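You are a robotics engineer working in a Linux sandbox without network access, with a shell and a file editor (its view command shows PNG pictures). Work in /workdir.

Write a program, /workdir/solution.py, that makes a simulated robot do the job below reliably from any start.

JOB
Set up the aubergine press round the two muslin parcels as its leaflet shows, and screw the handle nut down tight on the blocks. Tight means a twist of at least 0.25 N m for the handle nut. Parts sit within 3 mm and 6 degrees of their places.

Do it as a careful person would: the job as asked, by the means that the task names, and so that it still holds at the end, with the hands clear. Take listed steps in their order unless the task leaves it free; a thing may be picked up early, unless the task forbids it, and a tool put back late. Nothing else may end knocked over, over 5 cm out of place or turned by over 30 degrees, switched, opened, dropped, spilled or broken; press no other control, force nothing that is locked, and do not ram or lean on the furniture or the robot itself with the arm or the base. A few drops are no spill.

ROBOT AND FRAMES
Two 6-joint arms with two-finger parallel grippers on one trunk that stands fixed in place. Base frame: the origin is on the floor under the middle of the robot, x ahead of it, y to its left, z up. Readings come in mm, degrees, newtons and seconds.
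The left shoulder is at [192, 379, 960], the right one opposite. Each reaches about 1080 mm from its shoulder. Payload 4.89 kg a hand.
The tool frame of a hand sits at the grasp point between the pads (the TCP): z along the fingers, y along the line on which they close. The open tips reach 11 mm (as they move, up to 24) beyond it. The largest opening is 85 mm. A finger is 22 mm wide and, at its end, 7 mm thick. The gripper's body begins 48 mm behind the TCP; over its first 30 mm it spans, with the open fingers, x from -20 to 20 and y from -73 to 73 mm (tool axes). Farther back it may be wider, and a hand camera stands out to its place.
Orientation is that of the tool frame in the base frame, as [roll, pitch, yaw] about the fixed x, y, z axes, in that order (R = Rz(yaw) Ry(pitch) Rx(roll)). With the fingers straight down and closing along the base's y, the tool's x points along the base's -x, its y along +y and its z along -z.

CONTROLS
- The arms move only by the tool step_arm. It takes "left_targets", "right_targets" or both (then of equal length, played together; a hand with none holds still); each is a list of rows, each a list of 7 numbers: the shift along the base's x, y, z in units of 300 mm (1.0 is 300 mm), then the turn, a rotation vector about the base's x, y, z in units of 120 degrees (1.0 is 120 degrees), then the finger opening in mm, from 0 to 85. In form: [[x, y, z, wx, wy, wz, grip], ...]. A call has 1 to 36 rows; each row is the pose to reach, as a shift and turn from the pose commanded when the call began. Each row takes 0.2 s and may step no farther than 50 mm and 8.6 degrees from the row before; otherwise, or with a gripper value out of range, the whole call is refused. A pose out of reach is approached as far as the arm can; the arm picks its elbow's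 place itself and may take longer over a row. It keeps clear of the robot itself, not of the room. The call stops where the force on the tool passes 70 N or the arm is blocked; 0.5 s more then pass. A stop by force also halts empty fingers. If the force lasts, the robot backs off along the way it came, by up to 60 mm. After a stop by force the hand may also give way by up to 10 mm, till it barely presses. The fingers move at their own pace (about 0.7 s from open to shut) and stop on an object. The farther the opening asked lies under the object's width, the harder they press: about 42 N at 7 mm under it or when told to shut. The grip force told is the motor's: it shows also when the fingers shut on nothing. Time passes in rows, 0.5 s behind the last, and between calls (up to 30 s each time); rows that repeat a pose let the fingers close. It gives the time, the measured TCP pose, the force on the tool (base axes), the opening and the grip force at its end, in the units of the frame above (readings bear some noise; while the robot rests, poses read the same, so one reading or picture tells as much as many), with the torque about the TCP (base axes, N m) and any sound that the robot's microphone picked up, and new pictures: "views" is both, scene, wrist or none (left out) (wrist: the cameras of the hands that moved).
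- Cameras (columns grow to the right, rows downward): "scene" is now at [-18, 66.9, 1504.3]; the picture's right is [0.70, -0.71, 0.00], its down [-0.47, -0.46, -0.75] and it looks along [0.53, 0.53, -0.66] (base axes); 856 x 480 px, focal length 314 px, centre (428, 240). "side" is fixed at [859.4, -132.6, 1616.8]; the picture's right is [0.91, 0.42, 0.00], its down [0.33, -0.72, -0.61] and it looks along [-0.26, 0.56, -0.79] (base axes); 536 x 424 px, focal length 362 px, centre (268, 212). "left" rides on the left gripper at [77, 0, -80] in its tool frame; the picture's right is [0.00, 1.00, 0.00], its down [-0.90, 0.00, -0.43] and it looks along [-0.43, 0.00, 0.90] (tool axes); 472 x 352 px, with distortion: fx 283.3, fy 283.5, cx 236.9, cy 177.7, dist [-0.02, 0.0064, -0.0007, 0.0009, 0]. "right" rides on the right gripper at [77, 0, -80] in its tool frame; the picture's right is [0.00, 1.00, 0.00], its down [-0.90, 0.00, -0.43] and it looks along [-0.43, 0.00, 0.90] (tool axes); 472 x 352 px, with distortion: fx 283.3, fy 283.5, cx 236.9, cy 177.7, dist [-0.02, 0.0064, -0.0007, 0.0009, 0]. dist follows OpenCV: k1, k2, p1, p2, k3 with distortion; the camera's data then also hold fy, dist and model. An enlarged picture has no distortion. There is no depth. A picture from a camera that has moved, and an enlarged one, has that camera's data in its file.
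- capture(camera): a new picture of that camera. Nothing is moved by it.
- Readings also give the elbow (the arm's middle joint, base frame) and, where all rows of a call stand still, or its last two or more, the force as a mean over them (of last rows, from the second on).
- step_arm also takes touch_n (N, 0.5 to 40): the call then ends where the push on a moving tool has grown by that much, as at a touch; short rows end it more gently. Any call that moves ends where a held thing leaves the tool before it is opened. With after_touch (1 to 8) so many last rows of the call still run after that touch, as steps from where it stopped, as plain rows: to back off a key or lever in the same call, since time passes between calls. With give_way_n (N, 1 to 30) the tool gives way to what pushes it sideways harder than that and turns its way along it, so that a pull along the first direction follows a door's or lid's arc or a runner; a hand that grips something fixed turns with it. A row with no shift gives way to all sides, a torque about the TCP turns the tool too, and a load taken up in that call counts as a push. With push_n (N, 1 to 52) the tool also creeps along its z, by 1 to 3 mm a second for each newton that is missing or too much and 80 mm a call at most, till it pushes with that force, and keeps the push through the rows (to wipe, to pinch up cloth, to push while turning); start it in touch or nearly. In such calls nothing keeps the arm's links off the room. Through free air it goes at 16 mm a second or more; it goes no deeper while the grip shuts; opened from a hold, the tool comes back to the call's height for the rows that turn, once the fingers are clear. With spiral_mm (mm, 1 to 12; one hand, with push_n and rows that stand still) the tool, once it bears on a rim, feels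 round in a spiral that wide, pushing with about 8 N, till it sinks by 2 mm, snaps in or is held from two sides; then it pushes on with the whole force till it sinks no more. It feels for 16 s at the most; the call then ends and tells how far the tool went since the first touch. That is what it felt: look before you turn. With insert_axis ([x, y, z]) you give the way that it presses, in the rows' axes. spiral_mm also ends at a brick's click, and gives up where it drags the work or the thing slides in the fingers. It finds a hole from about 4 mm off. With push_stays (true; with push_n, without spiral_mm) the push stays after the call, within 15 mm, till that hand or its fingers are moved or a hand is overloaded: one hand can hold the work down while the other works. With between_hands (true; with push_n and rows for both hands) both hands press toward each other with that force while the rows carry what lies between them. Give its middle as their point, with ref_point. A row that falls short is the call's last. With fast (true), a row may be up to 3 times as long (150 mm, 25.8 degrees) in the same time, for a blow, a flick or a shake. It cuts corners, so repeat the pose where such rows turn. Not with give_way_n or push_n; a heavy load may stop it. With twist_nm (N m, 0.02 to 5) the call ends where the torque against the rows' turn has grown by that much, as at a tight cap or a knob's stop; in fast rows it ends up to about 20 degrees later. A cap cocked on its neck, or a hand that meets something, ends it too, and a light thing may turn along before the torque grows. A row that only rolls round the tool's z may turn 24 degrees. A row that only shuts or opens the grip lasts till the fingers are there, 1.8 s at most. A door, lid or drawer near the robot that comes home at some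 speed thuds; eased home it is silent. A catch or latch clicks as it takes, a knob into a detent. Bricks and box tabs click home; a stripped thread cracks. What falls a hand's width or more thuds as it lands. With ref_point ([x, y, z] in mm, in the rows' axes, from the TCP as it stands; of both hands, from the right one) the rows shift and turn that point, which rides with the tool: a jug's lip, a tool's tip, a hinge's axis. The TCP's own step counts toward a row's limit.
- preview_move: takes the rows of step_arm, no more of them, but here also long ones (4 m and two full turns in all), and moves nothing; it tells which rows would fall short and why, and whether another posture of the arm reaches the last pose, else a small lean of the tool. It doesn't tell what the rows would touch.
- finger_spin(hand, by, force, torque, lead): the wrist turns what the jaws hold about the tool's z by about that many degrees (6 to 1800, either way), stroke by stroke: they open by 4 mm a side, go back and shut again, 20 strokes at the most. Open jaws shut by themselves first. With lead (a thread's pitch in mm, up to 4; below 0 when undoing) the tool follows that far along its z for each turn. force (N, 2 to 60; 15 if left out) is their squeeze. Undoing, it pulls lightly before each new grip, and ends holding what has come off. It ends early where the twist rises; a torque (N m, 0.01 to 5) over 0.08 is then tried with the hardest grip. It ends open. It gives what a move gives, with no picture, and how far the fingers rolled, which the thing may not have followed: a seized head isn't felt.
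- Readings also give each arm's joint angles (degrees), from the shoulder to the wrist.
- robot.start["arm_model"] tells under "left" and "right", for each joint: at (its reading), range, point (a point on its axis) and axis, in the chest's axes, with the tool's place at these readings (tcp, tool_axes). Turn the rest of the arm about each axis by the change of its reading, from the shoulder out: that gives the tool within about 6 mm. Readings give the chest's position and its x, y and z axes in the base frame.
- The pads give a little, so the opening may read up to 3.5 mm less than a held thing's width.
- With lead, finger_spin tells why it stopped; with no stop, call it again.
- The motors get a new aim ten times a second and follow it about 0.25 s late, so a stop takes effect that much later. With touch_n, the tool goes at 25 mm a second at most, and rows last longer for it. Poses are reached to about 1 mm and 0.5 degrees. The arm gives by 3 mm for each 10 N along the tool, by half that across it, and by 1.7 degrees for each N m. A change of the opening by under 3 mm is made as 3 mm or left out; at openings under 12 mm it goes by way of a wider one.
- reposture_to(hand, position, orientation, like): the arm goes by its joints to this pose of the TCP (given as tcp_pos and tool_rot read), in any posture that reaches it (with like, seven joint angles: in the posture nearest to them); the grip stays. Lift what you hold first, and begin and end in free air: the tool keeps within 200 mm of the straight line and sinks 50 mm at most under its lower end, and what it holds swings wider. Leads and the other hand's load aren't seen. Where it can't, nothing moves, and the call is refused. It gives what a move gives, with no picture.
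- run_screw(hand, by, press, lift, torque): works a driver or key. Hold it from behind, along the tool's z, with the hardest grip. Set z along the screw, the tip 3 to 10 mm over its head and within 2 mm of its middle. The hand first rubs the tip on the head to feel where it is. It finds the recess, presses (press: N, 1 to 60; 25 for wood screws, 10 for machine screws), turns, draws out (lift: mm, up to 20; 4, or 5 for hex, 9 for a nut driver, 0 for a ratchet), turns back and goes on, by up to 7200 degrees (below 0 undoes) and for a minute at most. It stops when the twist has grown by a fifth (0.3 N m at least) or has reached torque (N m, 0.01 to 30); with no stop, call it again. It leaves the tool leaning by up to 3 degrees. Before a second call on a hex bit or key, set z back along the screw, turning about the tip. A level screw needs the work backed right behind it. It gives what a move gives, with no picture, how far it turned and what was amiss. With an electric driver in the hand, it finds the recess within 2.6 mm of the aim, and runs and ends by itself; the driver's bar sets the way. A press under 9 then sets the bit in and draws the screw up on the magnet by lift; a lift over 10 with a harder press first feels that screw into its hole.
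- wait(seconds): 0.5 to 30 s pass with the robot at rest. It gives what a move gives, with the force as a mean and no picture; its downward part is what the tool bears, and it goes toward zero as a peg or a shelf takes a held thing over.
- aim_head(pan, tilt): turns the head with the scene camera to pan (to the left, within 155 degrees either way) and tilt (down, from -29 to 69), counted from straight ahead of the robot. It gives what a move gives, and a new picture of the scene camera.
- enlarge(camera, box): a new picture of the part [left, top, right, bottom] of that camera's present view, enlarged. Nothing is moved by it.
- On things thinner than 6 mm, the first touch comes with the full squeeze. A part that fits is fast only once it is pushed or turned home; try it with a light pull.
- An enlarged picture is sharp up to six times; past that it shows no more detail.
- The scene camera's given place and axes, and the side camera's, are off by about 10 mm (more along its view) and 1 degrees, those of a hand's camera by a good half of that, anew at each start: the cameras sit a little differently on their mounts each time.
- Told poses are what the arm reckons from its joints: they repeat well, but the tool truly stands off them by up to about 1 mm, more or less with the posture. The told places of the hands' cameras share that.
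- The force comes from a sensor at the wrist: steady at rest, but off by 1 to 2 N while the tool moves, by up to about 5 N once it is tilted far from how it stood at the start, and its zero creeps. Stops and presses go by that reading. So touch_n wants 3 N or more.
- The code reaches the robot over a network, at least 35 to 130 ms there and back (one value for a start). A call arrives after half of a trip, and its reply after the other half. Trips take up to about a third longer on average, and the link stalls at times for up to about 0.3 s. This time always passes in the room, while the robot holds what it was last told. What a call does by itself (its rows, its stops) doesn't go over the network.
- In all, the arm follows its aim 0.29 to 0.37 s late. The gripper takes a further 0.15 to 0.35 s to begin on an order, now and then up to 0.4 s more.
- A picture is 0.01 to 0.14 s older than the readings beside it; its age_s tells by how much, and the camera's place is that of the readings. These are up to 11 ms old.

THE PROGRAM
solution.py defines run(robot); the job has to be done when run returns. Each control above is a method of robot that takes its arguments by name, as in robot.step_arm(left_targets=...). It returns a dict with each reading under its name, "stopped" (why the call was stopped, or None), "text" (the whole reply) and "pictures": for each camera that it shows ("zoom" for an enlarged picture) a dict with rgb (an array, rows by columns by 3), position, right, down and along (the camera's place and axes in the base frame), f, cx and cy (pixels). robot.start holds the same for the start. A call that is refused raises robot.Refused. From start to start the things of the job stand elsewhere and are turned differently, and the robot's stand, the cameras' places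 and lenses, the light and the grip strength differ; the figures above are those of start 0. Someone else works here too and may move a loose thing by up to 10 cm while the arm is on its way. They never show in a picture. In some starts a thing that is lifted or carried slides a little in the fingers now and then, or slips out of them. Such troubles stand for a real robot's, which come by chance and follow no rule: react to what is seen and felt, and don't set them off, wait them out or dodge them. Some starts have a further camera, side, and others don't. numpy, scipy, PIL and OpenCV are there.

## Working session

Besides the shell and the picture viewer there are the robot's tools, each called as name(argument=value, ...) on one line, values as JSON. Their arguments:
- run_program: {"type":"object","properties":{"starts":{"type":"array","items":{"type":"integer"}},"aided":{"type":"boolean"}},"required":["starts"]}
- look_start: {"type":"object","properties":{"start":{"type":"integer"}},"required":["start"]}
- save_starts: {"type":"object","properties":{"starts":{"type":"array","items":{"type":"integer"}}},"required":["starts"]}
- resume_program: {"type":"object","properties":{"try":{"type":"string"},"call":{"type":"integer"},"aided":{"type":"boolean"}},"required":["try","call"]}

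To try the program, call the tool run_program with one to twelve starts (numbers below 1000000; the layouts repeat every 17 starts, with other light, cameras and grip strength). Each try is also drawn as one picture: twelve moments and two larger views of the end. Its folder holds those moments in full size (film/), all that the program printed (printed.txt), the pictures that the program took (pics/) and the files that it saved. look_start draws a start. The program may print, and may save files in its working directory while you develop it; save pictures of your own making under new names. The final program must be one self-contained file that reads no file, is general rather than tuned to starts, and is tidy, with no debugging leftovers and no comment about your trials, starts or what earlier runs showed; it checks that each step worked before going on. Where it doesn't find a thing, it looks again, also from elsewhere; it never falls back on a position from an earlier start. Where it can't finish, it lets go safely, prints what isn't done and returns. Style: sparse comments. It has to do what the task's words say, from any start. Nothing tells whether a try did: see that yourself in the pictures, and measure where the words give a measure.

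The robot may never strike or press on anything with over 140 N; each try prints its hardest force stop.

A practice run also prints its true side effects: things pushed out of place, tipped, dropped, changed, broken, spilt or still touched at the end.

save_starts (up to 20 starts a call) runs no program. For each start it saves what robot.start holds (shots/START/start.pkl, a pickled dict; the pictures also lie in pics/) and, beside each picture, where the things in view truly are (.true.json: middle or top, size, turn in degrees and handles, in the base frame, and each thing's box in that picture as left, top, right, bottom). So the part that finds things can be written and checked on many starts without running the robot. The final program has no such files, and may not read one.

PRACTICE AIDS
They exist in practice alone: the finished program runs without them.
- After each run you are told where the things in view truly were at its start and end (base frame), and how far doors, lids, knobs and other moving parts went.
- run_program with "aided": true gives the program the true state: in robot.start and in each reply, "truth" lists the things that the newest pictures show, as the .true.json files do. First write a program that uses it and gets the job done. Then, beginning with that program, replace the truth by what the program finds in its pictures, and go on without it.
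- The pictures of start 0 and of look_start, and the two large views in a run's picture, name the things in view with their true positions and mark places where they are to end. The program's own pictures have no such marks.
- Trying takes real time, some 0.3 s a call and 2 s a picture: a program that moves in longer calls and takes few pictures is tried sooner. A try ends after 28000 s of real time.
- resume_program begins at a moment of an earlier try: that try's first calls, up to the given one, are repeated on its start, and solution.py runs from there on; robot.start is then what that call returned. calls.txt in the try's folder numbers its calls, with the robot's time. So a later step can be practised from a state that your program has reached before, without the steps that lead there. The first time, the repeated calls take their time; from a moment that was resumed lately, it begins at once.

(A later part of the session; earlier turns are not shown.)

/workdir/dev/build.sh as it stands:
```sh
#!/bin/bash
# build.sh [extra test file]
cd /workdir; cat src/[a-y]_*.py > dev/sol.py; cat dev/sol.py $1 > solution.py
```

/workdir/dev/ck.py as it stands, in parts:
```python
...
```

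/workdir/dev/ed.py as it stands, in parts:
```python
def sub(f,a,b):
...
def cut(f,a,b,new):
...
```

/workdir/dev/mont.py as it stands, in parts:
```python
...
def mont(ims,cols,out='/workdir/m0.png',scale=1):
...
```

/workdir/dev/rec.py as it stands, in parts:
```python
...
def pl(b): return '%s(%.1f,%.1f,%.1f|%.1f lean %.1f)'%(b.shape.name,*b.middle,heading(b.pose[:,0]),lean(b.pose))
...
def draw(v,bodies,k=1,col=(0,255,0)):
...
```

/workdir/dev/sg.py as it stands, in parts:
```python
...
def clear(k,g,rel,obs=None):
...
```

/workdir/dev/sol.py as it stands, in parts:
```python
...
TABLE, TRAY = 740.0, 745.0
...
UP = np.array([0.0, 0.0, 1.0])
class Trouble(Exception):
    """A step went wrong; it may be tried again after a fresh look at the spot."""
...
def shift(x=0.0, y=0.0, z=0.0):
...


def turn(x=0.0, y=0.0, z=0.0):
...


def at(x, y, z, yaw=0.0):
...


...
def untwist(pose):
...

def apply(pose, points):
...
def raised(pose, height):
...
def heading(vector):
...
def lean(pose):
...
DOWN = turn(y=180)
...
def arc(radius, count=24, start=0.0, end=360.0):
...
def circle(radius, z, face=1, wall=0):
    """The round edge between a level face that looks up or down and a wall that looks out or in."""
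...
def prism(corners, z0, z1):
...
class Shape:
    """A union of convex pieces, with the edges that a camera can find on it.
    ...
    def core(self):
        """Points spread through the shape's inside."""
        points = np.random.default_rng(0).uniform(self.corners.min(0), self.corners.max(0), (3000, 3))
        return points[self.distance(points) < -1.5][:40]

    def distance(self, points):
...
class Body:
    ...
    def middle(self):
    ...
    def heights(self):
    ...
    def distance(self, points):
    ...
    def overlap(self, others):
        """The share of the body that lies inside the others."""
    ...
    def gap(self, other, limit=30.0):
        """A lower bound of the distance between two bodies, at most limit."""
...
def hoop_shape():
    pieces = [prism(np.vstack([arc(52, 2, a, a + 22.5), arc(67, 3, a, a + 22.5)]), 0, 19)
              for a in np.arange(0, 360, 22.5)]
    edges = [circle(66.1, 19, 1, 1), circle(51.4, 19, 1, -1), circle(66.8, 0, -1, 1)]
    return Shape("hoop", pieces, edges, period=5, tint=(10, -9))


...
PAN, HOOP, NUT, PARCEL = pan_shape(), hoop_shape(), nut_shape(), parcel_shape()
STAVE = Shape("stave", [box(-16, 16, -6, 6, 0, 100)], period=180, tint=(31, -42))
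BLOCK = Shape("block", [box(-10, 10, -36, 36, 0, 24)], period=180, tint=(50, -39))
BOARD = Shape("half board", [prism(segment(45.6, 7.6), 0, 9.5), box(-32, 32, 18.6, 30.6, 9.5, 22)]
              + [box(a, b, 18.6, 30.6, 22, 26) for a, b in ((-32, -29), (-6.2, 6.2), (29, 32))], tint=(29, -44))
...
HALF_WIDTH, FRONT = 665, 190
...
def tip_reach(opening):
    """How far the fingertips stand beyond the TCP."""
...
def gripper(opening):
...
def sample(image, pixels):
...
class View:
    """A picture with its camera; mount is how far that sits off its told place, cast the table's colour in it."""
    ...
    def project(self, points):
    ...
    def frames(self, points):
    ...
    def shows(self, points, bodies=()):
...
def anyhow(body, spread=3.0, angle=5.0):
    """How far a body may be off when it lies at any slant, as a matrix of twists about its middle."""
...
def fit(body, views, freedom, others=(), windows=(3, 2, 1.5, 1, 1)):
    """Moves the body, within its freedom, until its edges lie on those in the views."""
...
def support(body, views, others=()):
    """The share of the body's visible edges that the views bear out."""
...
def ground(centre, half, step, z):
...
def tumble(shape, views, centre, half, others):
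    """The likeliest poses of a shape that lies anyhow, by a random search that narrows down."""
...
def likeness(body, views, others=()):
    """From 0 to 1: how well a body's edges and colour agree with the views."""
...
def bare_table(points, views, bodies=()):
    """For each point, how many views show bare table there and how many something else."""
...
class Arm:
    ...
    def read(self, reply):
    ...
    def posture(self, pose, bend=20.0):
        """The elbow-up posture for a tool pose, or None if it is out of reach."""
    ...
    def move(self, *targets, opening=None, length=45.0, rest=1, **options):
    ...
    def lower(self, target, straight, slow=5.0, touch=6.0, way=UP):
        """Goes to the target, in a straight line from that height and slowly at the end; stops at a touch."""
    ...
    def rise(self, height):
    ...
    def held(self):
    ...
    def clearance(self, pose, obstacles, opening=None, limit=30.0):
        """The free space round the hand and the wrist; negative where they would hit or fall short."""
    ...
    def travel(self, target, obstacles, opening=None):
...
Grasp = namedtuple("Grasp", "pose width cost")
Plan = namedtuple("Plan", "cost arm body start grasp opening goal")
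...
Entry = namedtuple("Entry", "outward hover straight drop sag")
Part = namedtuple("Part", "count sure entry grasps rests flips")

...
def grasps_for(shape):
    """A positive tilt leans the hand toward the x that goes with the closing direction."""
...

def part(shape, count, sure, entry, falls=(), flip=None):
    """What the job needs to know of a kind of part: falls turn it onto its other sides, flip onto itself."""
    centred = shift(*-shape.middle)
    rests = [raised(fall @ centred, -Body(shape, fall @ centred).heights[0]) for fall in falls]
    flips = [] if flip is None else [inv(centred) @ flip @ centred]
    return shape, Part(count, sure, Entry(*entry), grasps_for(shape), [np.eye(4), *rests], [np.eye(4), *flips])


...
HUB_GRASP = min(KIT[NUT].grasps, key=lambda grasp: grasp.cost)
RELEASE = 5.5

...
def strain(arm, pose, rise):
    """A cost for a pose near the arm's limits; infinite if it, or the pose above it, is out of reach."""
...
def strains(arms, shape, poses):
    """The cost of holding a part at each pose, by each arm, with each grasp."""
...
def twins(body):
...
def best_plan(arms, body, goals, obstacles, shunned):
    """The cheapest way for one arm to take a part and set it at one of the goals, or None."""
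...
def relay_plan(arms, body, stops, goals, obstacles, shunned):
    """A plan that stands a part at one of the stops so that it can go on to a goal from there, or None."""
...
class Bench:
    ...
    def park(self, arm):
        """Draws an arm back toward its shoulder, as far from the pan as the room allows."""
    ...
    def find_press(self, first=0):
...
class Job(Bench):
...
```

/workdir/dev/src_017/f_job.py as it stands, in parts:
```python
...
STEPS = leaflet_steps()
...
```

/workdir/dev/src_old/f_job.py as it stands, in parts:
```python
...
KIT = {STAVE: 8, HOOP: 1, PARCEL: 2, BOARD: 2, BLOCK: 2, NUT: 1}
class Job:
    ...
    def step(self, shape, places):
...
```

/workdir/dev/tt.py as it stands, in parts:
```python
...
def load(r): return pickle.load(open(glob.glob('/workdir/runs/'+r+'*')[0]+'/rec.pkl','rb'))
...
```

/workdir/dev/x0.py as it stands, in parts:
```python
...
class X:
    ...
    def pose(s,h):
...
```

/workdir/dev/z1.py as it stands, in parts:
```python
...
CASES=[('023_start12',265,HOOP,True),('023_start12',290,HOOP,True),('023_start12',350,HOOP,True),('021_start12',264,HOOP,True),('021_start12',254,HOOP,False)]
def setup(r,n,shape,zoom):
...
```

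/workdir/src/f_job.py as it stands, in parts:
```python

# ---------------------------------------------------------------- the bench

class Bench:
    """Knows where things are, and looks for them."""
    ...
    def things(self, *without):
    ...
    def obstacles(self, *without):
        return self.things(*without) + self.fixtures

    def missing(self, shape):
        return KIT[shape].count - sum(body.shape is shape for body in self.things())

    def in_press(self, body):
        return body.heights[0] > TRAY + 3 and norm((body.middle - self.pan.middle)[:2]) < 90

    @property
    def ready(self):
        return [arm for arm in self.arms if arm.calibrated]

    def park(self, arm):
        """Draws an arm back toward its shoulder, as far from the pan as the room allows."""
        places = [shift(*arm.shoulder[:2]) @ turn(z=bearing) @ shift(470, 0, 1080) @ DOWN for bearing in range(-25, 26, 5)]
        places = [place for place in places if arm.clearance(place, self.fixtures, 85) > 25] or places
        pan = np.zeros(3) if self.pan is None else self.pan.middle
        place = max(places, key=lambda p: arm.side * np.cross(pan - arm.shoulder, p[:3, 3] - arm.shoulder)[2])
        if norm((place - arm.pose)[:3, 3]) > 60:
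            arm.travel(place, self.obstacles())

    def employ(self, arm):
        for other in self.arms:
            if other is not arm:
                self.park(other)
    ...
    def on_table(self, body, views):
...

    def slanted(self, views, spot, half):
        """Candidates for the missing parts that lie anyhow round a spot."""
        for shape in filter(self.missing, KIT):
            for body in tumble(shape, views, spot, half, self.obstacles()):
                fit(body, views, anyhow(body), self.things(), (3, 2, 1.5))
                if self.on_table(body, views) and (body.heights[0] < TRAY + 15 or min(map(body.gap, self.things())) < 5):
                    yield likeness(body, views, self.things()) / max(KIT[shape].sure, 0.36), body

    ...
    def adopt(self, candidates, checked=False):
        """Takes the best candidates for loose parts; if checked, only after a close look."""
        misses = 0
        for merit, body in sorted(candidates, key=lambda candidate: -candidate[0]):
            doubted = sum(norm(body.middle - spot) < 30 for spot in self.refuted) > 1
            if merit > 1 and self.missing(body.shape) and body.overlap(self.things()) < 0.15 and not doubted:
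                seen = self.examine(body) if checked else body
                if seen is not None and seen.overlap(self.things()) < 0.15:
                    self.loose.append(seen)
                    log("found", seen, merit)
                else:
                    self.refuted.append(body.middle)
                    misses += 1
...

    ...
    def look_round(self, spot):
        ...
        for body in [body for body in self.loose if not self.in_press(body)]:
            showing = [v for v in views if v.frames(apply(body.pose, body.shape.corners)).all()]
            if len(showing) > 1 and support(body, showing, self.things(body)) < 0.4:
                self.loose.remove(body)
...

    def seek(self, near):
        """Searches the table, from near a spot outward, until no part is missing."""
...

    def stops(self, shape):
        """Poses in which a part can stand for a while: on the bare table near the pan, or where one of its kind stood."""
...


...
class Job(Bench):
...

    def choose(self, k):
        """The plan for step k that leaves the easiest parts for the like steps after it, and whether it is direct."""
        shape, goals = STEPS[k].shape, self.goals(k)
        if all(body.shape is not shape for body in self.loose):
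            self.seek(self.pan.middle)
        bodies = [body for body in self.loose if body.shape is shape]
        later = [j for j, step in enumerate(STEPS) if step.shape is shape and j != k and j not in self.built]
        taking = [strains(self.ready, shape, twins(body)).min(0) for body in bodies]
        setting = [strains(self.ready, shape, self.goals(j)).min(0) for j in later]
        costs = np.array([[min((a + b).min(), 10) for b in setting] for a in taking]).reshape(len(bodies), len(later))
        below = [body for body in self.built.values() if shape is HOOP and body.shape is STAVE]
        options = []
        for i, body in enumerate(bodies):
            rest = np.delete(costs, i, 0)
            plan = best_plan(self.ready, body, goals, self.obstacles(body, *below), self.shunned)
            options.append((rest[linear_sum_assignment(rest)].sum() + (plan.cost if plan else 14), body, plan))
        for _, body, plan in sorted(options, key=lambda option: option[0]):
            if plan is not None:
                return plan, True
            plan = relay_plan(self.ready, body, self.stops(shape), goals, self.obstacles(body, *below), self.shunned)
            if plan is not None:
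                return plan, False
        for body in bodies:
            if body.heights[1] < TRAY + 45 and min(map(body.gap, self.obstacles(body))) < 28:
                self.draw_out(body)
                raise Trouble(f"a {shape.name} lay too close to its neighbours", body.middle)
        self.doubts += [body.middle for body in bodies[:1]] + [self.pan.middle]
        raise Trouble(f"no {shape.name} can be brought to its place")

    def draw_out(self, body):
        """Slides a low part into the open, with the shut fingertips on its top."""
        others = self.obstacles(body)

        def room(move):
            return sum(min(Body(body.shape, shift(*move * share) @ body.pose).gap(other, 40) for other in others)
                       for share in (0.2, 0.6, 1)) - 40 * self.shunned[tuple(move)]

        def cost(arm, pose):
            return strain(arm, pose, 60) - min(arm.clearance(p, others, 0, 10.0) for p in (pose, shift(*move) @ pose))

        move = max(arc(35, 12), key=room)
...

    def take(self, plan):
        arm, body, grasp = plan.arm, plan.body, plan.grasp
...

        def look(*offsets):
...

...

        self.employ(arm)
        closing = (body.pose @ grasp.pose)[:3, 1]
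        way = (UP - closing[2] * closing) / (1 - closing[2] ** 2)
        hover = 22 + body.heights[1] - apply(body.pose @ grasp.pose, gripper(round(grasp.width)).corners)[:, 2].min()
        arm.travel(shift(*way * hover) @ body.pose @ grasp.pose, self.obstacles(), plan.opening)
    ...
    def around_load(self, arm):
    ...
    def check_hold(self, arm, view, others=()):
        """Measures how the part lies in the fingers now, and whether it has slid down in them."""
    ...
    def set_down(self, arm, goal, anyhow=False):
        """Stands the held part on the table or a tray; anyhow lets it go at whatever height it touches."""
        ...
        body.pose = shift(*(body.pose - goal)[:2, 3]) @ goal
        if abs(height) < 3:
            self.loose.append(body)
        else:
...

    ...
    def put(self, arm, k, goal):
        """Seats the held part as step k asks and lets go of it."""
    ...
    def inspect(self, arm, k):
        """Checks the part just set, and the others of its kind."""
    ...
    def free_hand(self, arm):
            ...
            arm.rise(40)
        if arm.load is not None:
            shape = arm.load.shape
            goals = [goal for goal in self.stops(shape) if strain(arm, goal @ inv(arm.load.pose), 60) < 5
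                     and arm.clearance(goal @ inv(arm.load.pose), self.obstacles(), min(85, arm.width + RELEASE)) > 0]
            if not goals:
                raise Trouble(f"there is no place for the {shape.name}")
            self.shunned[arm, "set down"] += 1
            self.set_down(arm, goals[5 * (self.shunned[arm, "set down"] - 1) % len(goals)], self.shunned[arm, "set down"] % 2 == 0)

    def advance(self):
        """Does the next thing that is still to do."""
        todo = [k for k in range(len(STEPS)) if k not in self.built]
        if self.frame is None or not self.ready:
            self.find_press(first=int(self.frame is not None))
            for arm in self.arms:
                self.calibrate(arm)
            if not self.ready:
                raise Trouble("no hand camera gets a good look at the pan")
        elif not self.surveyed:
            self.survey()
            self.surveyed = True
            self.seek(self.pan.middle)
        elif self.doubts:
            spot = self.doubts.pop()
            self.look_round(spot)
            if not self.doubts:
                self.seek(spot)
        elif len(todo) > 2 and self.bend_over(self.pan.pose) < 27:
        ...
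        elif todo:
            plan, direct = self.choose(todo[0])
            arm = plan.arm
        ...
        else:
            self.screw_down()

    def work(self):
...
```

View /workdir/m0.png

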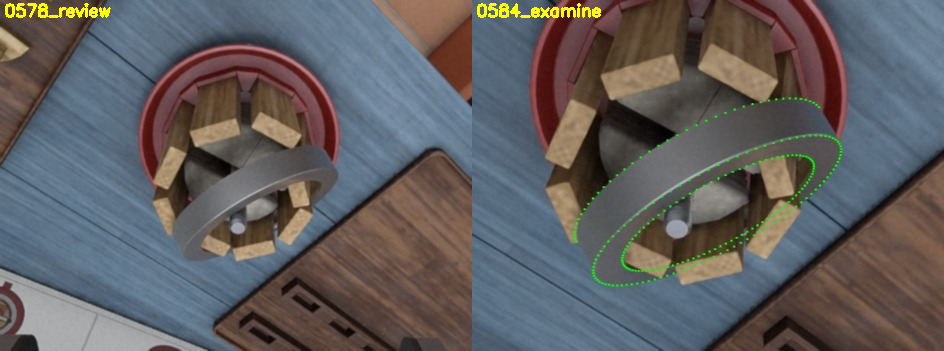

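```bash
cd /workdir/dev; cat > z4.py <<'EOF'
from ck import *
D=load('028_start1'); P=[p for p in D['pics'] if 405<p['n']<=414 and not p['wide']][-3:]
V=[View(p['pic'],D['arms'][p['cam']][0],p['w'],D['arms'][p['cam']][1]) for p in P]
print([t for t in P[0]['truth'] if 'hoop' in t['name']])
L=[l for l in D['logs'] if l['n']==414 and l['tag']=='examine'][0]; pose=L['bodies'][0][1]@shift(z=19)@turn(y=180)
def S(c): return Shape('hoop',[HOOP.corners[:10]*0.001],c)
b=Body(S([circle(66.8,0,-1,1)]),pose); fit(b,V,anyhow(b)); print(pl(b),support(b,V),b.pose[:3,3])
# radius/height scan of circles
import matplotlib; matplotlib.use('Agg'); import matplotlib.pyplot as plt
R=np.arange(48,70,.25); Z=np.arange(-3,23,.25); M=np.zeros((len(Z),len(R)))
for v in V:
    g=sum(np.hypot(cv2.Sobel(v.tone[...,c],-1,1,0),cv2.Sobel(v.tone[...,c],-1,0,1)) for c in range(3)); g=np.sqrt(g)
    for i,z in enumerate(Z):
        pts=np.array([prism(arc(r,48),z,z)[::2] for r in R]); M[i]+=sample(g,v.project(apply(b.pose,pts))[0]).mean(1)
plt.figure(figsize=(4.7,3.5)); plt.imshow(M,extent=(R[0],R[-1],Z[-1],Z[0]),aspect='auto'); plt.tight_layout(); plt.savefig('/workdir/m1.png',dpi=100)
mont([v.rgb.astype(np.uint8) for v in V]+[np.array(Image.open('/workdir/m1.png'))],2)
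EOF
python z4.py
cat > t_all.py <<'EOF'

def log(*a,**k): pass
def run(robot):
    J=Job(robot); J.find_press(); L,R=J.arms
    for a in J.arms: J.park(a)
    M=np.array([600,0,960.])
    def P(a,d,tilt,roll): return shift(*M)@turn(x=-a.side*tilt)@turn(z=roll)@DOWN@shift(z=-d)
    for tilt in (45,65,75):
        for a in J.arms:
            p=P(a,110,tilt,0 if a is L else -90); print(a.name,tilt,a.posture(p,5)[:3])
            a.move(p,opening=20 if a is L else 45,rest=2); print(a.stopped,untwist(inv(p)@a.pose).round(1))
        p=P(L,30,tilt,0); L.move(p,rest=2,length=15)
        for d in (70,50,40,30,20):
            p=P(R,d,tilt,-90); R.move(p,rest=2,length=10,touch_n=5); print(' d',d,R.stopped and R.stopped[:90],untwist(inv(p)@R.pose).round(1),'gap %.1f'%Body(gripper(20),L.pose).gap(Body(gripper(45),R.pose)))
        robot.capture(camera='right')
        R.move(P(R,110,tilt,-90)); L.move(P(L,110,tilt,0))
EOF
./build.sh dev/t_all.py
```

```text
[{'name': 'steel hoop', 'centre': [734.0, 67.0, 759.0], 'size': [134.0, 134.0, 19.0], 'yaw': 55.0, 'tilt': 176, 'foot_top_z': [743.0, 775.0]}]
hoop(734.7,64.8,749.2|11.5 lean 7.7) 0.6993509928385416 [734.67  64.73 749.15]Traceback (most recent call last):
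  File "/workdir/dev/z4.py", line 9, in <module>
    import matplotlib; matplotlib.use('Agg'); import matplotlib.pyplot as plt
    ^^^^^^^^^^^^^^^^^
ModuleNotFoundError: No module named 'matplotlib'
```

View /workdir/m0.png

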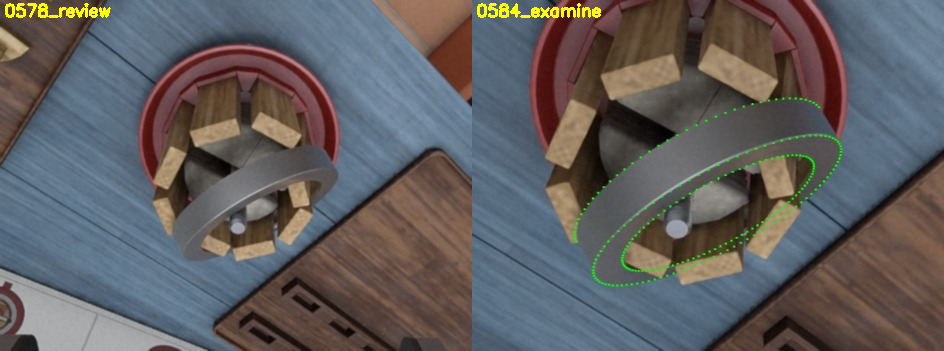

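run_program(starts=[1], aided=true)

```text
start 1: the program ran to its end; ended at 62 s after 35 calls; force stops 0; side effects: none; picture: runs/029_start1/film.png
truly, at the start (base frame, mm): red press pan middle [761.0, -116.0, 813.0], turned -88.0 degrees; basket stave middle [796.0, 260.0, 795.0], turned -51.0 degrees; basket stave middle [832.0, 177.0, 795.0], turned -91.0 degrees; basket stave middle [729.0, 259.0, 795.0], turned 60.0 degrees; basket stave middle [735.0, 33.0, 795.0], turned -36.0 degrees; basket stave middle [871.0, 174.0, 795.0], turned -175.0 degrees; basket stave middle [984.0, 184.0, 790.0], turned -88.0 degrees; basket stave middle [862.0, 227.0, 795.0], turned -106.0 degrees; basket stave middle [871.0, 27.0, 795.0], turned -12.0 degrees; steel hoop middle [718.0, 149.0, 754.0], turned -91.0 degrees; muslin parcel middle [879.0, -318.0, 771.0], turned -89.0 degrees; half board middle [810.0, -319.0, 758.0], turned -89.0 degrees; pressing block middle [708.0, -287.0, 757.0], turned -89.0 degrees; muslin parcel middle [881.0, -433.0, 771.0], turned -89.0 degrees; half board middle [812.0, -435.0, 758.0], turned -89.0 degrees; pressing block middle [709.0, -339.0, 757.0], turned -89.0 degrees
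truly, at the end (base frame, mm): red press pan middle [761.0, -116.0, 813.0], turned -88.0 degrees; basket stave middle [796.0, 260.0, 795.0], turned -51.0 degrees; basket stave middle [832.0, 177.0, 795.0], turned -91.0 degrees; basket stave middle [729.0, 259.0, 795.0], turned 60.0 degrees; basket stave middle [735.0, 33.0, 795.0], turned -36.0 degrees; basket stave middle [871.0, 174.0, 795.0], turned -175.0 degrees; basket stave middle [984.0, 184.0, 790.0], turned -88.0 degrees; basket stave middle [862.0, 227.0, 795.0], turned -106.0 degrees; basket stave middle [871.0, 27.0, 795.0], turned -12.0 degrees; steel hoop middle [718.0, 149.0, 754.0], turned -91.0 degrees; half board middle [810.0, -319.0, 758.0], turned -89.0 degrees; pressing block middle [708.0, -287.0, 757.0], turned -89.0 degrees; muslin parcel middle [881.0, -433.0, 771.0], turned -89.0 degrees; half board middle [812.0, -435.0, 758.0], turned -89.0 degrees; pressing block middle [709.0, -339.0, 757.0], turned -89.0 degrees; handle nut middle [674.0, -439.0, 763.0], turned 137.0 degrees
left 45 (np.float64(-3.886900601514065), np.float64(102.5744377005687), np.float64(-5.4885059149906805))
None [ 0.3 -0.4  0.   0.1 -0.  -0.1]
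right 45 (np.float64(3.9076728799761655), np.float64(102.56724527203843), np.float64(95.51774726763684))
None [ 0.  -0.1 -0.   0.1 -0.3  0.1]
 d 70 None [ 0.   0.4 -0.   0.1  0.2 -0. ] gap 25.8
 d 50 None [-0.   0.4 -0.3  0.1  0.2 -0. ] gap 12.0
 d 40 None [ 0.3 -0.5 -0.2 -0.2 -0.3  0.4] gap 10.8
 d 30 None [ 0.1 -0.3  0.2 -0.2  0.1 -0.4] gap 10.8
 d 20 None [-0.4  0.2  0.6  0.2  0.2 -0.1] gap 11.4
left 65 (np.float64(3.5368095487211773), np.float64(111.10917858659677), np.float64(8.320463383029105))
None [ 0.2  0.1  0.4 -0.2  0.   0.2]
right 65 (np.float64(-3.5153415181487295), np.float64(111.10943498442064), np.float64(81.72946574507203))
None [-0.3  0.5 -0.3 -0.1  0.   0.2]
 d 70 None [ 0.3 -0.1  0.2  0.   0.   0.2] gap 28.1
 d 50 None [ 0.1 -0.2 -0.6 -0.2 -0.2 -0.2] gap 15.9
 d 40 None [-0.3  0.   0.8  0.   0.4  0.2] gap 11.0
 d 30 None [ 0.4  0.4 -0.4 -0.2 -0.2 -0.2] gap 10.6
 d 20 None [-0.1  0.   0.2  0.4 -0.1  0. ] gap 11.0
left 75 (np.float64(5.793989823308679), np.float64(112.68930579367576), np.float64(21.407722202532284))
None [-0.7 -0.1  0.  -0.1 -0.2  0. ]
right 75 (np.float64(-5.772445932966765), np.float64(112.69678672518177), np.float64(68.66520374039712))
None [-0.2  0.8 -0.2 -0.3 -0.3 -0.4]
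 d 70 None [-0.  -0.1  0.4  0.3  0.2 -0.2] gap 30.0
 d 50 None [-0.3  0.6 -0.  -0.   0.3  0.5] gap 25.0
 d 40 None [ 0.3 -0.7 -0.5 -0.1 -0.3  0.1] gap 15.4
 d 30 None [-0.3 -0.2  0.5  0.4  0.2 -0.2] gap 11.0
 d 20 None [ 0.2  0.5  0.2 -0.1 -0.3  0.1] gap 10.1
```

```bash
cd /workdir/dev; python - <<'EOF'
s=open('z4.py').read()
s=s.replace("import matplotlib; matplotlib.use('Agg'); import matplotlib.pyplot as plt\n","")
s=s.replace("b=Body(S([circle(66.8,0,-1,1)]),pose); fit(b,V,anyhow(b));","b=Body(S([circle(66.8,0,-1,1)]),pose); b.pose=shift(0,0,2)@pose; fit(b,V,anyhow(b,1,1),windows=(2,1.5,1,1));")
s=s[:s.index("plt.figure")]+'''
M=(M-M.min())/np.ptp(M); im=cv2.resize(cv2.applyColorMap((M*255).astype(np.uint8),cv2.COLORMAP_INFERNO)[...,::-1].copy(),(440,352),interpolation=cv2.INTER_CUBIC)
mont([draw(v,[b]) for v in V]+[im],2)
from scipy.ndimage import maximum_filter
print([(R[j],Z[i],M[i,j].round(2)) for i,j in np.argwhere((M==maximum_filter(M,9))&(M>.45))])
'''
open('z4.py','w').write(s)
EOF
python z4.py | sed 's/np.float64//g'
```

```text
[{'name': 'steel hoop', 'centre': [734.0, 67.0, 759.0], 'size': [134.0, 134.0, 19.0], 'yaw': 55.0, 'tilt': 176, 'foot_top_z': [743.0, 775.0]}]
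hoop(734.1,65.4,750.8|11.5 lean 4.4) 0.7540849352639819 [734.06  65.33 750.83]
[((66.75), (-3.0), (0.56)), ((69.0), (-2.75), (0.62)), ((64.0), (-2.25), (0.8)), ((51.0), (-0.25), (0.98)), ((63.5), (0.0), (0.8)), ((63.0), (4.75), (0.78)), ((67.0), (9.5), (0.81)), ((63.75), (12.25), (0.56)), ((49.5), (14.25), (0.58)), ((65.5), (14.25), (1.0)), ((67.0), (15.5), (0.98)), ((49.25), (16.5), (0.57)), ((61.25), (17.5), (0.51)), ((65.0), (19.5), (0.98)), ((48.5), (22.75), (0.59)), ((60.5), (22.75), (0.54))]
```

View /workdir/m0.png

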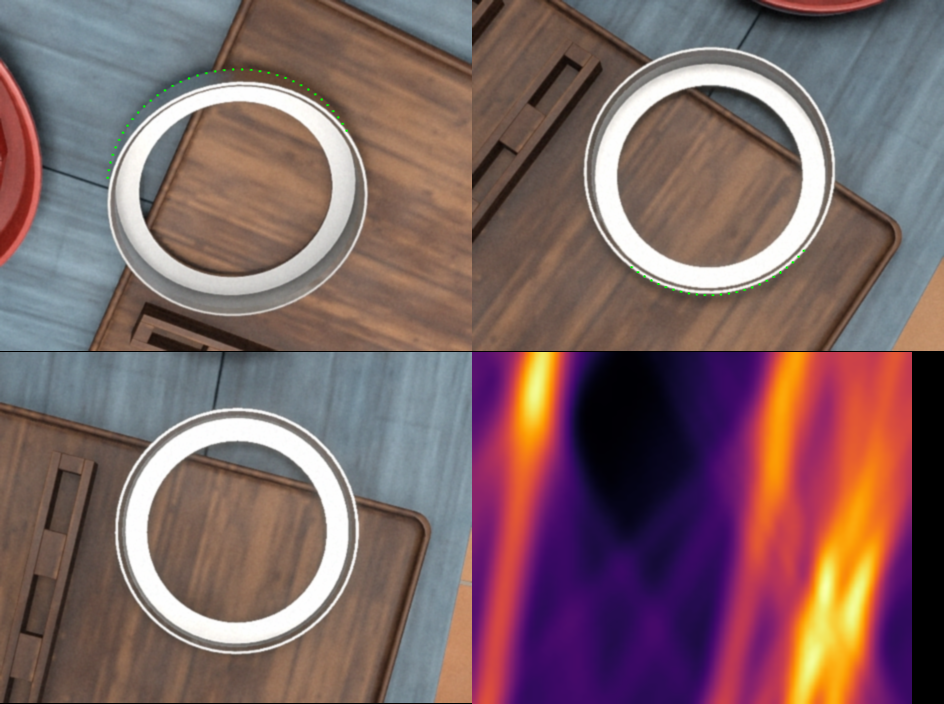

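```bash
cd /workdir/dev; for d in ../runs/0{15,17,19,24,28}*; do echo -n "${d##*start}:$(grep -c ' cal ' $d/log.txt) "; done; echo; cat > z2.py <<'EOF'
from ed import *
sub(A,'''    pieces = [prism(np.vstack([arc(52, 2, a, a + 22.5), arc(67, 3, a, a + 22.5)]), 0, 19)
              for a in np.arange(0, 360, 22.5)]
''','''    pieces = [prism(np.vstack([arc(inner, 2, a, a + 22.5), arc(67, 2, a, a + 22.5)]), low, 19)
              for a in np.arange(0, 360, 22.5) for inner, low in ((52, 14), (64, 0))]
''')
sub(A,"points[self.distance(points) < -1.5][:40]","points[self.distance(points) < -1][:40]")
sub(E,'Part = namedtuple("Part", "count sure entry grasps rests flips")','Part = namedtuple("Part", "count sure entry grasps clamps rests flips")')
sub(E,'''def part(shape, count''','''def clamps_for(shape):
    """Where a fallen part can be pinched from any side: a point, the closing direction and the width there."""
    x, y, z = np.eye(3)
    spokes = np.c_[arc(1, 12), np.zeros(12)]
    if shape is STAVE:
        return [(h * z, axis, width) for h in (14, 32, 50, 68, 86) for axis, width in ((x, 32), (y, 12))]
    if shape is PARCEL:
        return [((a, 24, 26), z, 51.5) for a in (-20, 0, 20)] + [((a, 25.4, 16), y, 34.5) for a in (-10, 0, 10)]
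    if shape is HOOP:
        return [clamp for out in spokes for clamp in
                ((65.5 * out + 5 * z, out, 3), (59 * out + 14 * z, out, 16), (64 * out + 9.5 * z, z, 19))]
    if shape is BOARD:
        return [((0, 26.6, 4.7), y, 38), ((0, 24.6, 17), x, 64), ((0, 24.6, 13), z, 26)] + [
            clamp for side in (-1, 1) for clamp in (((17 * side, 24.6, 17), y, 12), ((31 * side, 24.6, 13), z, 26))]
    if shape is BLOCK:
        return [(12 * z, y, 72)] + [((0, a, 12), axis, width) for a in (-24, 0, 24) for axis, width in ((x, 20), (z, 24))]
    return [(1.5 * z, out, 56) for out in spokes[:6]] + [(20 * z, y, 29.5)] + [
        ((side * a, 0, 26), (0, *out[:2]), width) for out in spokes[:6] for side in (-1, 1) for a, width in ((28, 10), (48, 15))]


def part(shape, count''')
sub(E,"grasps_for(shape), [np.eye(4), *rests], [np.eye(4), *flips])","grasps_for(shape), clamps_for(shape),\n                       [np.eye(4), *rests], [np.eye(4), *flips])")
open('/workdir/'+E,'a').write('''

def way_up(pose):
    """The steepest way out between a tool's pads, for a rise of one mm."""
    closing = pose[:3, 1]
    return (UP - closing[2] * closing) / (1 - closing[2] ** 2)


def rescues(arms, body, obstacles, shunned):
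    """Plans without a goal that take a fallen part from any side, the cheapest first."""
    options = []
    for (point, axis, width), tilt, depth, roll in product(KIT[body.shape].clamps, range(-54, 55, 18), (12, 6, 1), (0, 180)):
        closing = body.pose[:3, :3] @ axis
        if abs(closing[2]) < 0.75:
            pose = (at(*apply(body.pose, point), heading(closing) - 90) @ turn(x=np.degrees(np.arcsin(closing[2])))
                    @ turn(y=tilt) @ DOWN @ turn(z=roll) @ shift(z=depth - tip_reach(width)))
            cost = lean(pose) / 25 - depth / 4 + norm(point - body.shape.middle) / 15 + shunned[patch(pose)]
            options += [(cost + strain(arm, pose, 60), arm, pose, width) for arm in arms]
    for cost, arm, pose, width in sorted((option for option in options if option[0] < np.inf), key=lambda option: option[0]):
        way = [shift(*way_up(pose) * height) @ pose for height in (0, 10, 22, 45)]
        for opening in (width + 15, width + 7):
            if all(arm.clearance(stage, [body, *obstacles], opening, 3.0) > 2 for stage in way):
                yield Plan(cost, arm, body, body.pose, Grasp(inv(body.pose) @ pose, width, 0), opening, None)
                break


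def can_pass(shape, giving, taking):
    """Whether a part can go from one grasp to another, with each hand coming and going along its fingers."""
    part = Body(shape, np.eye(4))
    return -0.55 < giving.pose[:3, 2] @ taking.pose[:3, 2] < 0.5 and all(
        Body(gripper(round(min(85, moving.width + play))), moving.pose @ shift(z=-back)).gap(other, 6.0) > room
        for back in (0, 15, 35) for moving, still, play in ((taking, giving, 13), (giving, taking, 8))
        for other, room in ((Body(gripper(round(still.width)), still.pose), 4), (part, 1.5)))


def meeting(shape, hands, spots, obstacles):
    """A part's pose at one of the spots at which both arms reach it with their grasps, or None."""
    left, right = (grasp.pose[:3, 2] for arm, grasp in sorted(hands, key=lambda hand: -hand[0].side))
    across, up = (right - left) / norm(right - left), -(left + right) / norm(left + right)
    attitude = np.eye(4)
    attitude[:3, :3] = np.cross(across, up), across, up
    poses = [at(*spot, yaw) @ attitude @ shift(*-shape.middle) for spot in spots for yaw in (0, 25, -25)]
    costs = [sum(strain(arm, pose @ grasp.pose, 0) for arm, grasp in hands) + pose[2, 3] / 100 for pose in poses]
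    for k in np.argsort(costs)[:np.isfinite(costs).sum()]:
        if min(map(Body(shape, poses[k]).gap, obstacles)) > 29 and all(
                arm.clearance(poses[k] @ grasp.pose @ shift(z=-back), obstacles, grasp.width) > 20
                for arm, grasp in hands for back in (0, PASS_BACK)):
            return poses[k]
    return None


def passing_plans(arms, body, stops, spots, obstacles, shunned):
    """One arm's plan to take a fallen part and the other's to take it over and stand it up, or None."""
    shape, grasps = body.shape, KIT[body.shape].grasps
    if len(arms) < 2 or not stops:
        return None
    costs = strains(arms, shape, stops)
    for first in islice(rescues(arms, body, obstacles, shunned), 80):
        other = 1 - arms.index(first.arm)
        for k in np.argsort(costs[:, other].min(0)):
            taker, grasp = arms[other], grasps[k]
            firm = not (shape is BOARD and grasp.pose[0, 1] ** 2 > 0.5)
            if firm and costs[:, other, k].min() < 6 and can_pass(shape, first.grasp, grasp):
                opening = min(85, grasp.width + 13)
                goal = next((stops[j] for j in np.argsort(costs[:, other, k]) if costs[j, other, k] < 6
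                             and taker.clearance(stops[j] @ grasp.pose, obstacles, opening, 6.0) > 2), None)
                pose = None if goal is None else meeting(shape, [(first.arm, first.grasp), (taker, grasp)], spots, obstacles)
                if pose is not None:
                    return first, Plan(0, taker, body, pose, grasp, opening, goal)
    return None
''')
sub(E,"RELEASE = 5.5","RELEASE, PASS_BACK = 5.5, 75")
sub(F,'''        closing = (body.pose @ grasp.pose)[:3, 1]
        way = (UP - closing[2] * closing) / (1 - closing[2] ** 2)
''','''        way = way_up(body.pose @ grasp.pose)
''')
sub(D,'''    @property
    def gripping(self):
        return self.squeeze > 5 and self.width > self.opening + 2
''','''    @property
    def bulk(self):
        """The hand and what it holds, as obstacles for the other one."""
        return [Body(gripper(round(self.width)), self.pose)] + ([self.held] if self.load else [])

    @property
    def gripping(self):
        return self.squeeze > 5 and self.width > self.opening + (2 if self.opening else 0.8)
''')
sub(F,'''            arm.travel(place, self.obstacles())

    def employ''','''            arm.travel(place, self.obstacles() + self.arms[arm is self.arms[0]].bulk)

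    def employ''')
cut(F,"    def stops(self, shape):","\n\n# ------",'''    def open_places(self, shape, reach):
        """Places with so much room round them: on the bare table near the pan, or where a part of this kind stood."""
        patch, spots = np.vstack([prism(arc(r, 10), TABLE, TABLE) for r in (reach / 2, reach)]), []
        grid = ground(self.pan.middle, 240, 20, TABLE + 10).reshape(-1, 3)
        room = np.min([body.distance(grid) for body in self.obstacles()], axis=0)
        for spot in sorted(grid[room > reach + 15, :2], key=lambda p: norm(p - self.pan.middle[:2]) + 0.3 * norm(p)):
            table, other = bare_table(patch + np.r_[spot, 0], self.views, self.things())
            if (table > 0).all() and other.sum() < 0.08 * table.sum() and all(norm(spot - s) > 45 for s in spots):
                spots.append(spot)
        homes = [(*home.middle[:2], home.heights[0]) for home in self.homes if home.shape is shape]
        return [(*spot, TABLE) for spot in spots[:10]] + homes

    def stops(self, shape, *without):
        """Poses in which a part can stand upright for a while."""
        places = self.open_places(shape, norm((shape.corners - shape.middle)[:, :2], axis=1).max() + 12)
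        poses = [at(*place, yaw) @ shift(*-shape.middle[:2]) for place in places for yaw in range(0, 360, 30)]
        return [pose for pose in poses if min(map(Body(shape, pose).gap, self.obstacles(*without))) > 4]
''')
cut(F,"    def choose(self, k):","    def take(self",'''    def choose(self, k):
        """The plan for step k that leaves the easiest parts for the like steps after it, and whether it is direct."""
        shape, goals = STEPS[k].shape, self.goals(k)
        bodies = [body for body in self.loose if body.shape is shape]
        later = [j for j, step in enumerate(STEPS) if step.shape is shape and j != k and j not in self.built]
        taking = [strains(self.ready, shape, twins(body)).min(0) for body in bodies]
        setting = [strains(self.ready, shape, self.goals(j)).min(0) for j in later]
        costs = np.array([[min((a + b).min(), 10) for b in setting] for a in taking]).reshape(len(bodies), len(later))
        options = []
        for i, body in enumerate(bodies):
            rest = np.delete(costs, i, 0)
            plan = best_plan(self.ready, body, goals, self.hindrances(body), self.shunned)
            options.append((rest[linear_sum_assignment(rest)].sum() + (plan.cost if plan else 14), body, plan))
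        for _, body, plan in sorted(options, key=lambda option: option[0]):
            if plan is not None:
                return plan, True
            plan = relay_plan(self.ready, body, self.stops(shape, body), goals, self.hindrances(body), self.shunned)
            if plan is not None:
                return plan, False
        return None, False

    def hindrances(self, body):
        """What the hand must keep clear of with this part; the hoop is let go just above the staves."""
        return self.obstacles(body, *(other for other in self.built.values() if body.shape is HOOP and other.shape is STAVE))

    def set_part(self, k):
        shape = STEPS[k].shape
        if all(body.shape is not shape for body in self.loose):
            self.seek(self.pan.middle)
        plan, direct = self.choose(k)
        if plan is None:
            if not any(self.rescue(body) for body in list(self.loose) if body.shape is shape):
                raise Trouble(f"no {shape.name} can be brought to its place", self.pan.middle)
            return
        log("plan", k, plan.body, plan.arm.name, lean(plan.grasp.pose), plan.grasp.width, plan.opening, plan.cost, "direct" if direct else "RELAY %s" % plan.goal[:2, 3])
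        self.shunned[plan.arm, id(plan.grasp)] += 1
        self.take(plan)
        if direct:
            self.put(plan.arm, k, plan.goal)
            self.inspect(plan.arm, k)
            self.shunned.clear()
        else:
            self.set_down(plan.arm, plan.goal)

    def rescue(self, body):
        """Gets a fallen part upright, or at least into the open; False if there is no way."""
        others = self.obstacles(body)
        spots = apply(self.frame, list(product(range(-240, 241, 80), (-110, -30), (120, 200))))
        first, second = passing_plans(self.ready, body, self.stops(body.shape, body), spots, others, self.shunned) or (
            next(rescues(self.ready, body, others, self.shunned), None), None)
        if first is None:
            self.doubts.append(body.middle)
            return body.heights[1] < TRAY + 50 and self.draw_out(body)
        log("rescue", body, body.pose[2, 2], first.arm.name, lean(body.pose @ first.grasp.pose), first.grasp.width, first.opening, *([] if second is None else ["PASS", second.start[:3, 3], lean(second.start @ second.grasp.pose), second.grasp.width, second.goal[:3, 3]]))
        self.shunned[patch(body.pose @ first.grasp.pose)] += 1
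        self.take(first)
        if second is None:
            self.put_aside(first.arm)
        else:
            self.pass_on(first.arm, second)
        return True

    def pass_on(self, giver, plan):
        """Hands the held part to the other arm, which stands it on the table."""
        taker, grasp = plan.arm, plan.grasp
        giver.travel(plan.start @ inv(giver.load.pose), self.obstacles())
        taker.travel(giver.held.pose @ grasp.pose @ shift(z=-PASS_BACK), self.obstacles() + giver.bulk, plan.opening)
        self.check_hold(giver, giver.look(self.around_load(giver)))
        grip = giver.held.pose @ grasp.pose
        taker.move(grip @ shift(z=-PASS_BACK), grip, length=5, touch_n=6)
        arrived = norm((taker.pose - grip)[:3, 3]) < 4
        if arrived:
            taker.grip(grasp.width - 8)
        log("pass", untwist(inv(grip) @ taker.pose), taker.width, taker.force, taker.stopped, view=taker.look(), bodies=[giver.held])
        passed = arrived and taker.gripping and abs(taker.width + 0.5 - grasp.width) < 3
        if passed:
            taker.load, taker.slid, giver.load = Body(giver.load.shape, inv(taker.pose) @ giver.held.pose), 0.0, None
        idle = giver if passed else taker
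        idle.grip(giver.width + 8 if passed else plan.opening)
        idle.move(idle.pose @ shift(z=-PASS_BACK), length=10)
        self.park(idle)
        if not passed:
            raise Trouble(f"the {giver.load.shape.name} can't be handed over")
        self.set_down(taker, plan.goal)

    def draw_out(self, body):
        """Slides a low part into the open, with the shut fingertips on its top; False if they can't get there."""
        others = self.obstacles(body)

        def merit(move):
            stages = [Body(body.shape, shift(*move * share) @ body.pose) for share in (0.15, 0.4, 0.7, 1)]
            gaps = [min(stage.gap(other, 50) for other in others) for stage in stages]
            edge = apply(inv(self.frame), stages[-1].middle)[1] + FRONT - 60
            return gaps[-1] + 8 * min(*gaps, edge, 2) - norm(move) / 10 - 20 * self.shunned[patch(body.pose), tuple(move)]

        def cost(arm, pose):
            effort = max(strain(arm, shift(*move * share) @ pose, 60) for share in (0, 1)) + lean(pose) / 10
            return effort if effort == np.inf else effort - min(
                arm.clearance(shift(*move * share) @ pose, others, 0, 10.0) for share in (0, 0.5, 1))

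        points = apply(body.pose, body.shape.core)
        column = points[np.argmin(norm(points - body.middle, axis=1))] + np.outer(np.arange(50), UP)
        top = column[np.flatnonzero(body.distance(column) < 0).max()]
        poses = [at(*top, yaw) @ turn(y=tilt) @ turn(z=roll) @ DOWN @ shift(z=-tip_reach(0))
                 for yaw, tilt, roll in product(range(0, 360, 30), (5, 20, 35, 48), range(0, 360, 90))]
        for move in sorted(np.vstack([arc(45, 16), arc(100, 16)]), key=merit, reverse=True)[:6]:
            arm, pose = min(product(self.ready, poses), key=lambda option: cost(*option))
            if cost(arm, pose) < 2:
                self.shunned[patch(body.pose), tuple(move)] += 1
                self.employ(arm)
                arm.travel(raised(pose, 40), self.obstacles(), opening=0)
                arm.lower(raised(pose, -5), 40, slow=14, touch=4)
                log("draw", body, move, arm.name, lean(pose), (arm.pose - pose)[:3, 3], arm.force, arm.stopped)
                arm.move(shift(*move) @ arm.pose, length=4, push_n=5)
                log("drawn", (arm.pose - pose)[:3, 3], arm.force, arm.stopped)
                arm.rise(60)
                self.loose.remove(body)
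                return True
        return False

''')
cut(F,"        if arm.load is not None:\n            shape = arm.load.shape","    def advance",'''        if arm.load is not None:
            self.put_aside(arm)

    def put_aside(self, arm):
        """Stands the held part in the open, or else lays it there as flat as the hold allows."""
        shape, hold = arm.load.shape, inv(arm.load.pose)

        def fitting(goals):
            return (goal for goal in goals if strain(arm, goal @ hold, 60) < 5
                    and min(map(Body(shape, goal).gap, self.obstacles())) > 4
                    and arm.clearance(goal @ hold, self.obstacles(), min(85, arm.width + RELEASE)) > 0)

        def lying():
            bodies = [Body(shape, turn(z=yaw) @ turn(y=tilt) @ DOWN @ arm.load.pose)
                      for tilt in range(-54, 55, 9) for yaw in range(0, 360, 45)]
            places = np.array(self.open_places(shape, shape.radius + 5))
            for body, place in product(sorted(bodies, key=lambda b: round(b.middle[2] - b.heights[0])), places):
                yield shift(*place - (*body.middle[:2], body.heights[0])) @ body.pose

        goals = list(fitting(self.stops(shape))) or list(islice(fitting(lying()), 20))
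        if not goals:
            raise Trouble(f"there is no place for the {shape.name}")
        tries = self.shunned[arm, "aside"]
        self.shunned[arm, "aside"] += 1
        self.set_down(arm, goals[5 * tries % len(goals)], tries % 2 == 1)

''')
cut(F,"            plan, direct = self.choose(todo[0])","        else:\n            self.screw_down","            self.set_part(todo[0])\n")
sub(F,"        if abs(height) < 3:\n","        if abs(height) < 3 and goal[2, 2] > 0.999:\n")
sub(F,"body.overlap(self.things()) < 0.15 and","body.overlap(self.things()) < 0.25 and")
sub(F,"seen.overlap(self.things()) < 0.15:","seen.overlap(self.things()) < 0.25:")
sub(F,'''                if self.on_table(body, views) and (body.heights[0] < TRAY + 15 or min(map(body.gap, self.things())) < 5):
''','''                if self.on_table(body, views) and self.borne(body):
''')
sub(F,'''    def slanted(self''','''    def borne(self, body):
        """Whether the table or other things lie under a body on all sides of its middle."""
        points = apply(body.pose, body.shape.points)
        touching = (points[:, 2] < TRAY + 14) | np.any([other.distance(points) < 8 for other in self.obstacles()], axis=0)
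        return ((points[touching] - body.middle)[:, :2] @ arc(1, 8).T > -6).any(0).all()

    def slanted(self''')
sub(F,'''            showing = [v for v in views if v.frames(apply(body.pose, body.shape.corners)).all()]
            if len(showing) > 1 and support''','''            tops = apply(body.pose, body.shape.corners)
            showing = [v for v in views if v.frames(tops).all() and v.shows(tops, self.obstacles(body)).mean() > 0.6]
            if norm((body.middle - spot)[:2]) < 230 and len(showing) > 1 and support''')
EOF
python z2.py; sed -i 's/tops = apply(body.pose, body.shape.corners)/corners = apply(body.pose, body.shape.corners)/; s/v.frames(tops).all() and v.shows(tops,/v.frames(corners).all() and v.shows(corners,/' ../src/f_job.py; ./build.sh dev/rec.py; cat > z4.py <<'EOF'
from z1 import *
CASES+=[('028_start9',572,HOOP,True),('028_start1',405,HOOP,True),('028_start1',395,HOOP,False),('019_start8',65,PARCEL,False),('019_start12',93,STAVE,False),('019_start12',251,STAVE,False)]
for r,n,shape,zoom in CASES:
    V,J,T=setup(r,n,shape,zoom); O=J.things()
    T=[t for t in T if 3<t[1]<177] or list(T); spot=np.array(T[0][0])+(20,-25,0)
    o=[]
    for half in ((80,120) if zoom else (210,)):
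        t=time.time(); B=tumble(shape,V,spot,half,J.obstacles()); R=[]
        for b in B:
            fit(b,V,anyhow(b),O,(3,2,1.5))
            if J.on_table(b,V) and J.borne(b): R.append((likeness(b,V,O),support(b,V,O),b))
        R.sort(key=lambda x:-x[0]); l,s,b=R[0]
        o.append('%.2f %.2f d=%.0f L%.0f ov%.2f n=%d/%d %.0fs'%(l,s,min(norm(b.middle-t[0]) for t in T),np.degrees(np.arccos(b.pose[2,2])),b.overlap(O),sum(min(norm(x[2].middle-t[0]) for t in T)<4 for x in R),len(R),time.time()-t))
    print(r,n,shape.name,T[0][1],' | '.join(o),flush=True)
EOF
python z4.py
```

```text
1:2 9:2 15:2 4:2 5:2 7:2 10:2 12:2 13:2 14:2 2:2 8:2 28:2 29:2 30:2 31:2 32:2 33:2 1:2 5:2 6:2 9:2 
023_start12 265 hoop 57 0.48 0.79 d=1 L57 ov0.03 n=3/16 10s | 0.49 0.80 d=1 L57 ov0.00 n=3/10 9s
023_start12 290 hoop 57 0.48 0.77 d=1 L57 ov0.00 n=3/10 8s | 0.49 0.78 d=1 L57 ov0.00 n=3/7 8s
023_start12 350 hoop 57 0.50 0.79 d=1 L57 ov0.00 n=3/14 9s | 0.50 0.80 d=1 L57 ov0.00 n=3/9 9s
021_start12 264 hoop 57 0.49 0.80 d=1 L57 ov0.00 n=4/20 11s | 0.49 0.80 d=1 L57 ov0.00 n=3/12 9s
021_start12 254 hoop 57 0.43 0.72 d=2 L57 ov0.00 n=2/2 9s
028_start9 572 hoop 46 0.54 0.87 d=2 L47 ov0.00 n=3/12 8s | 0.54 0.86 d=2 L47 ov0.10 n=2/8 8s
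028_start1 405 hoop 176 0.73 0.81 d=0 L177 ov0.00 n=3/17 9s | 0.76 0.85 d=0 L176 ov0.00 n=3/15 8s
028_start1 395 hoop 176 0.83 0.93 d=2 L176 ov0.00 n=3/9 9s
019_start8 65 parcel 79 0.59 0.71 d=1 L102 ov0.00 n=3/16 10s
019_start12 93 stave 90 0.77 0.84 d=1 L89 ov0.00 n=3/15 8s
019_start12 251 stave 103 0.72 0.79 d=10 L92 ov0.33 n=3/14 8s
```

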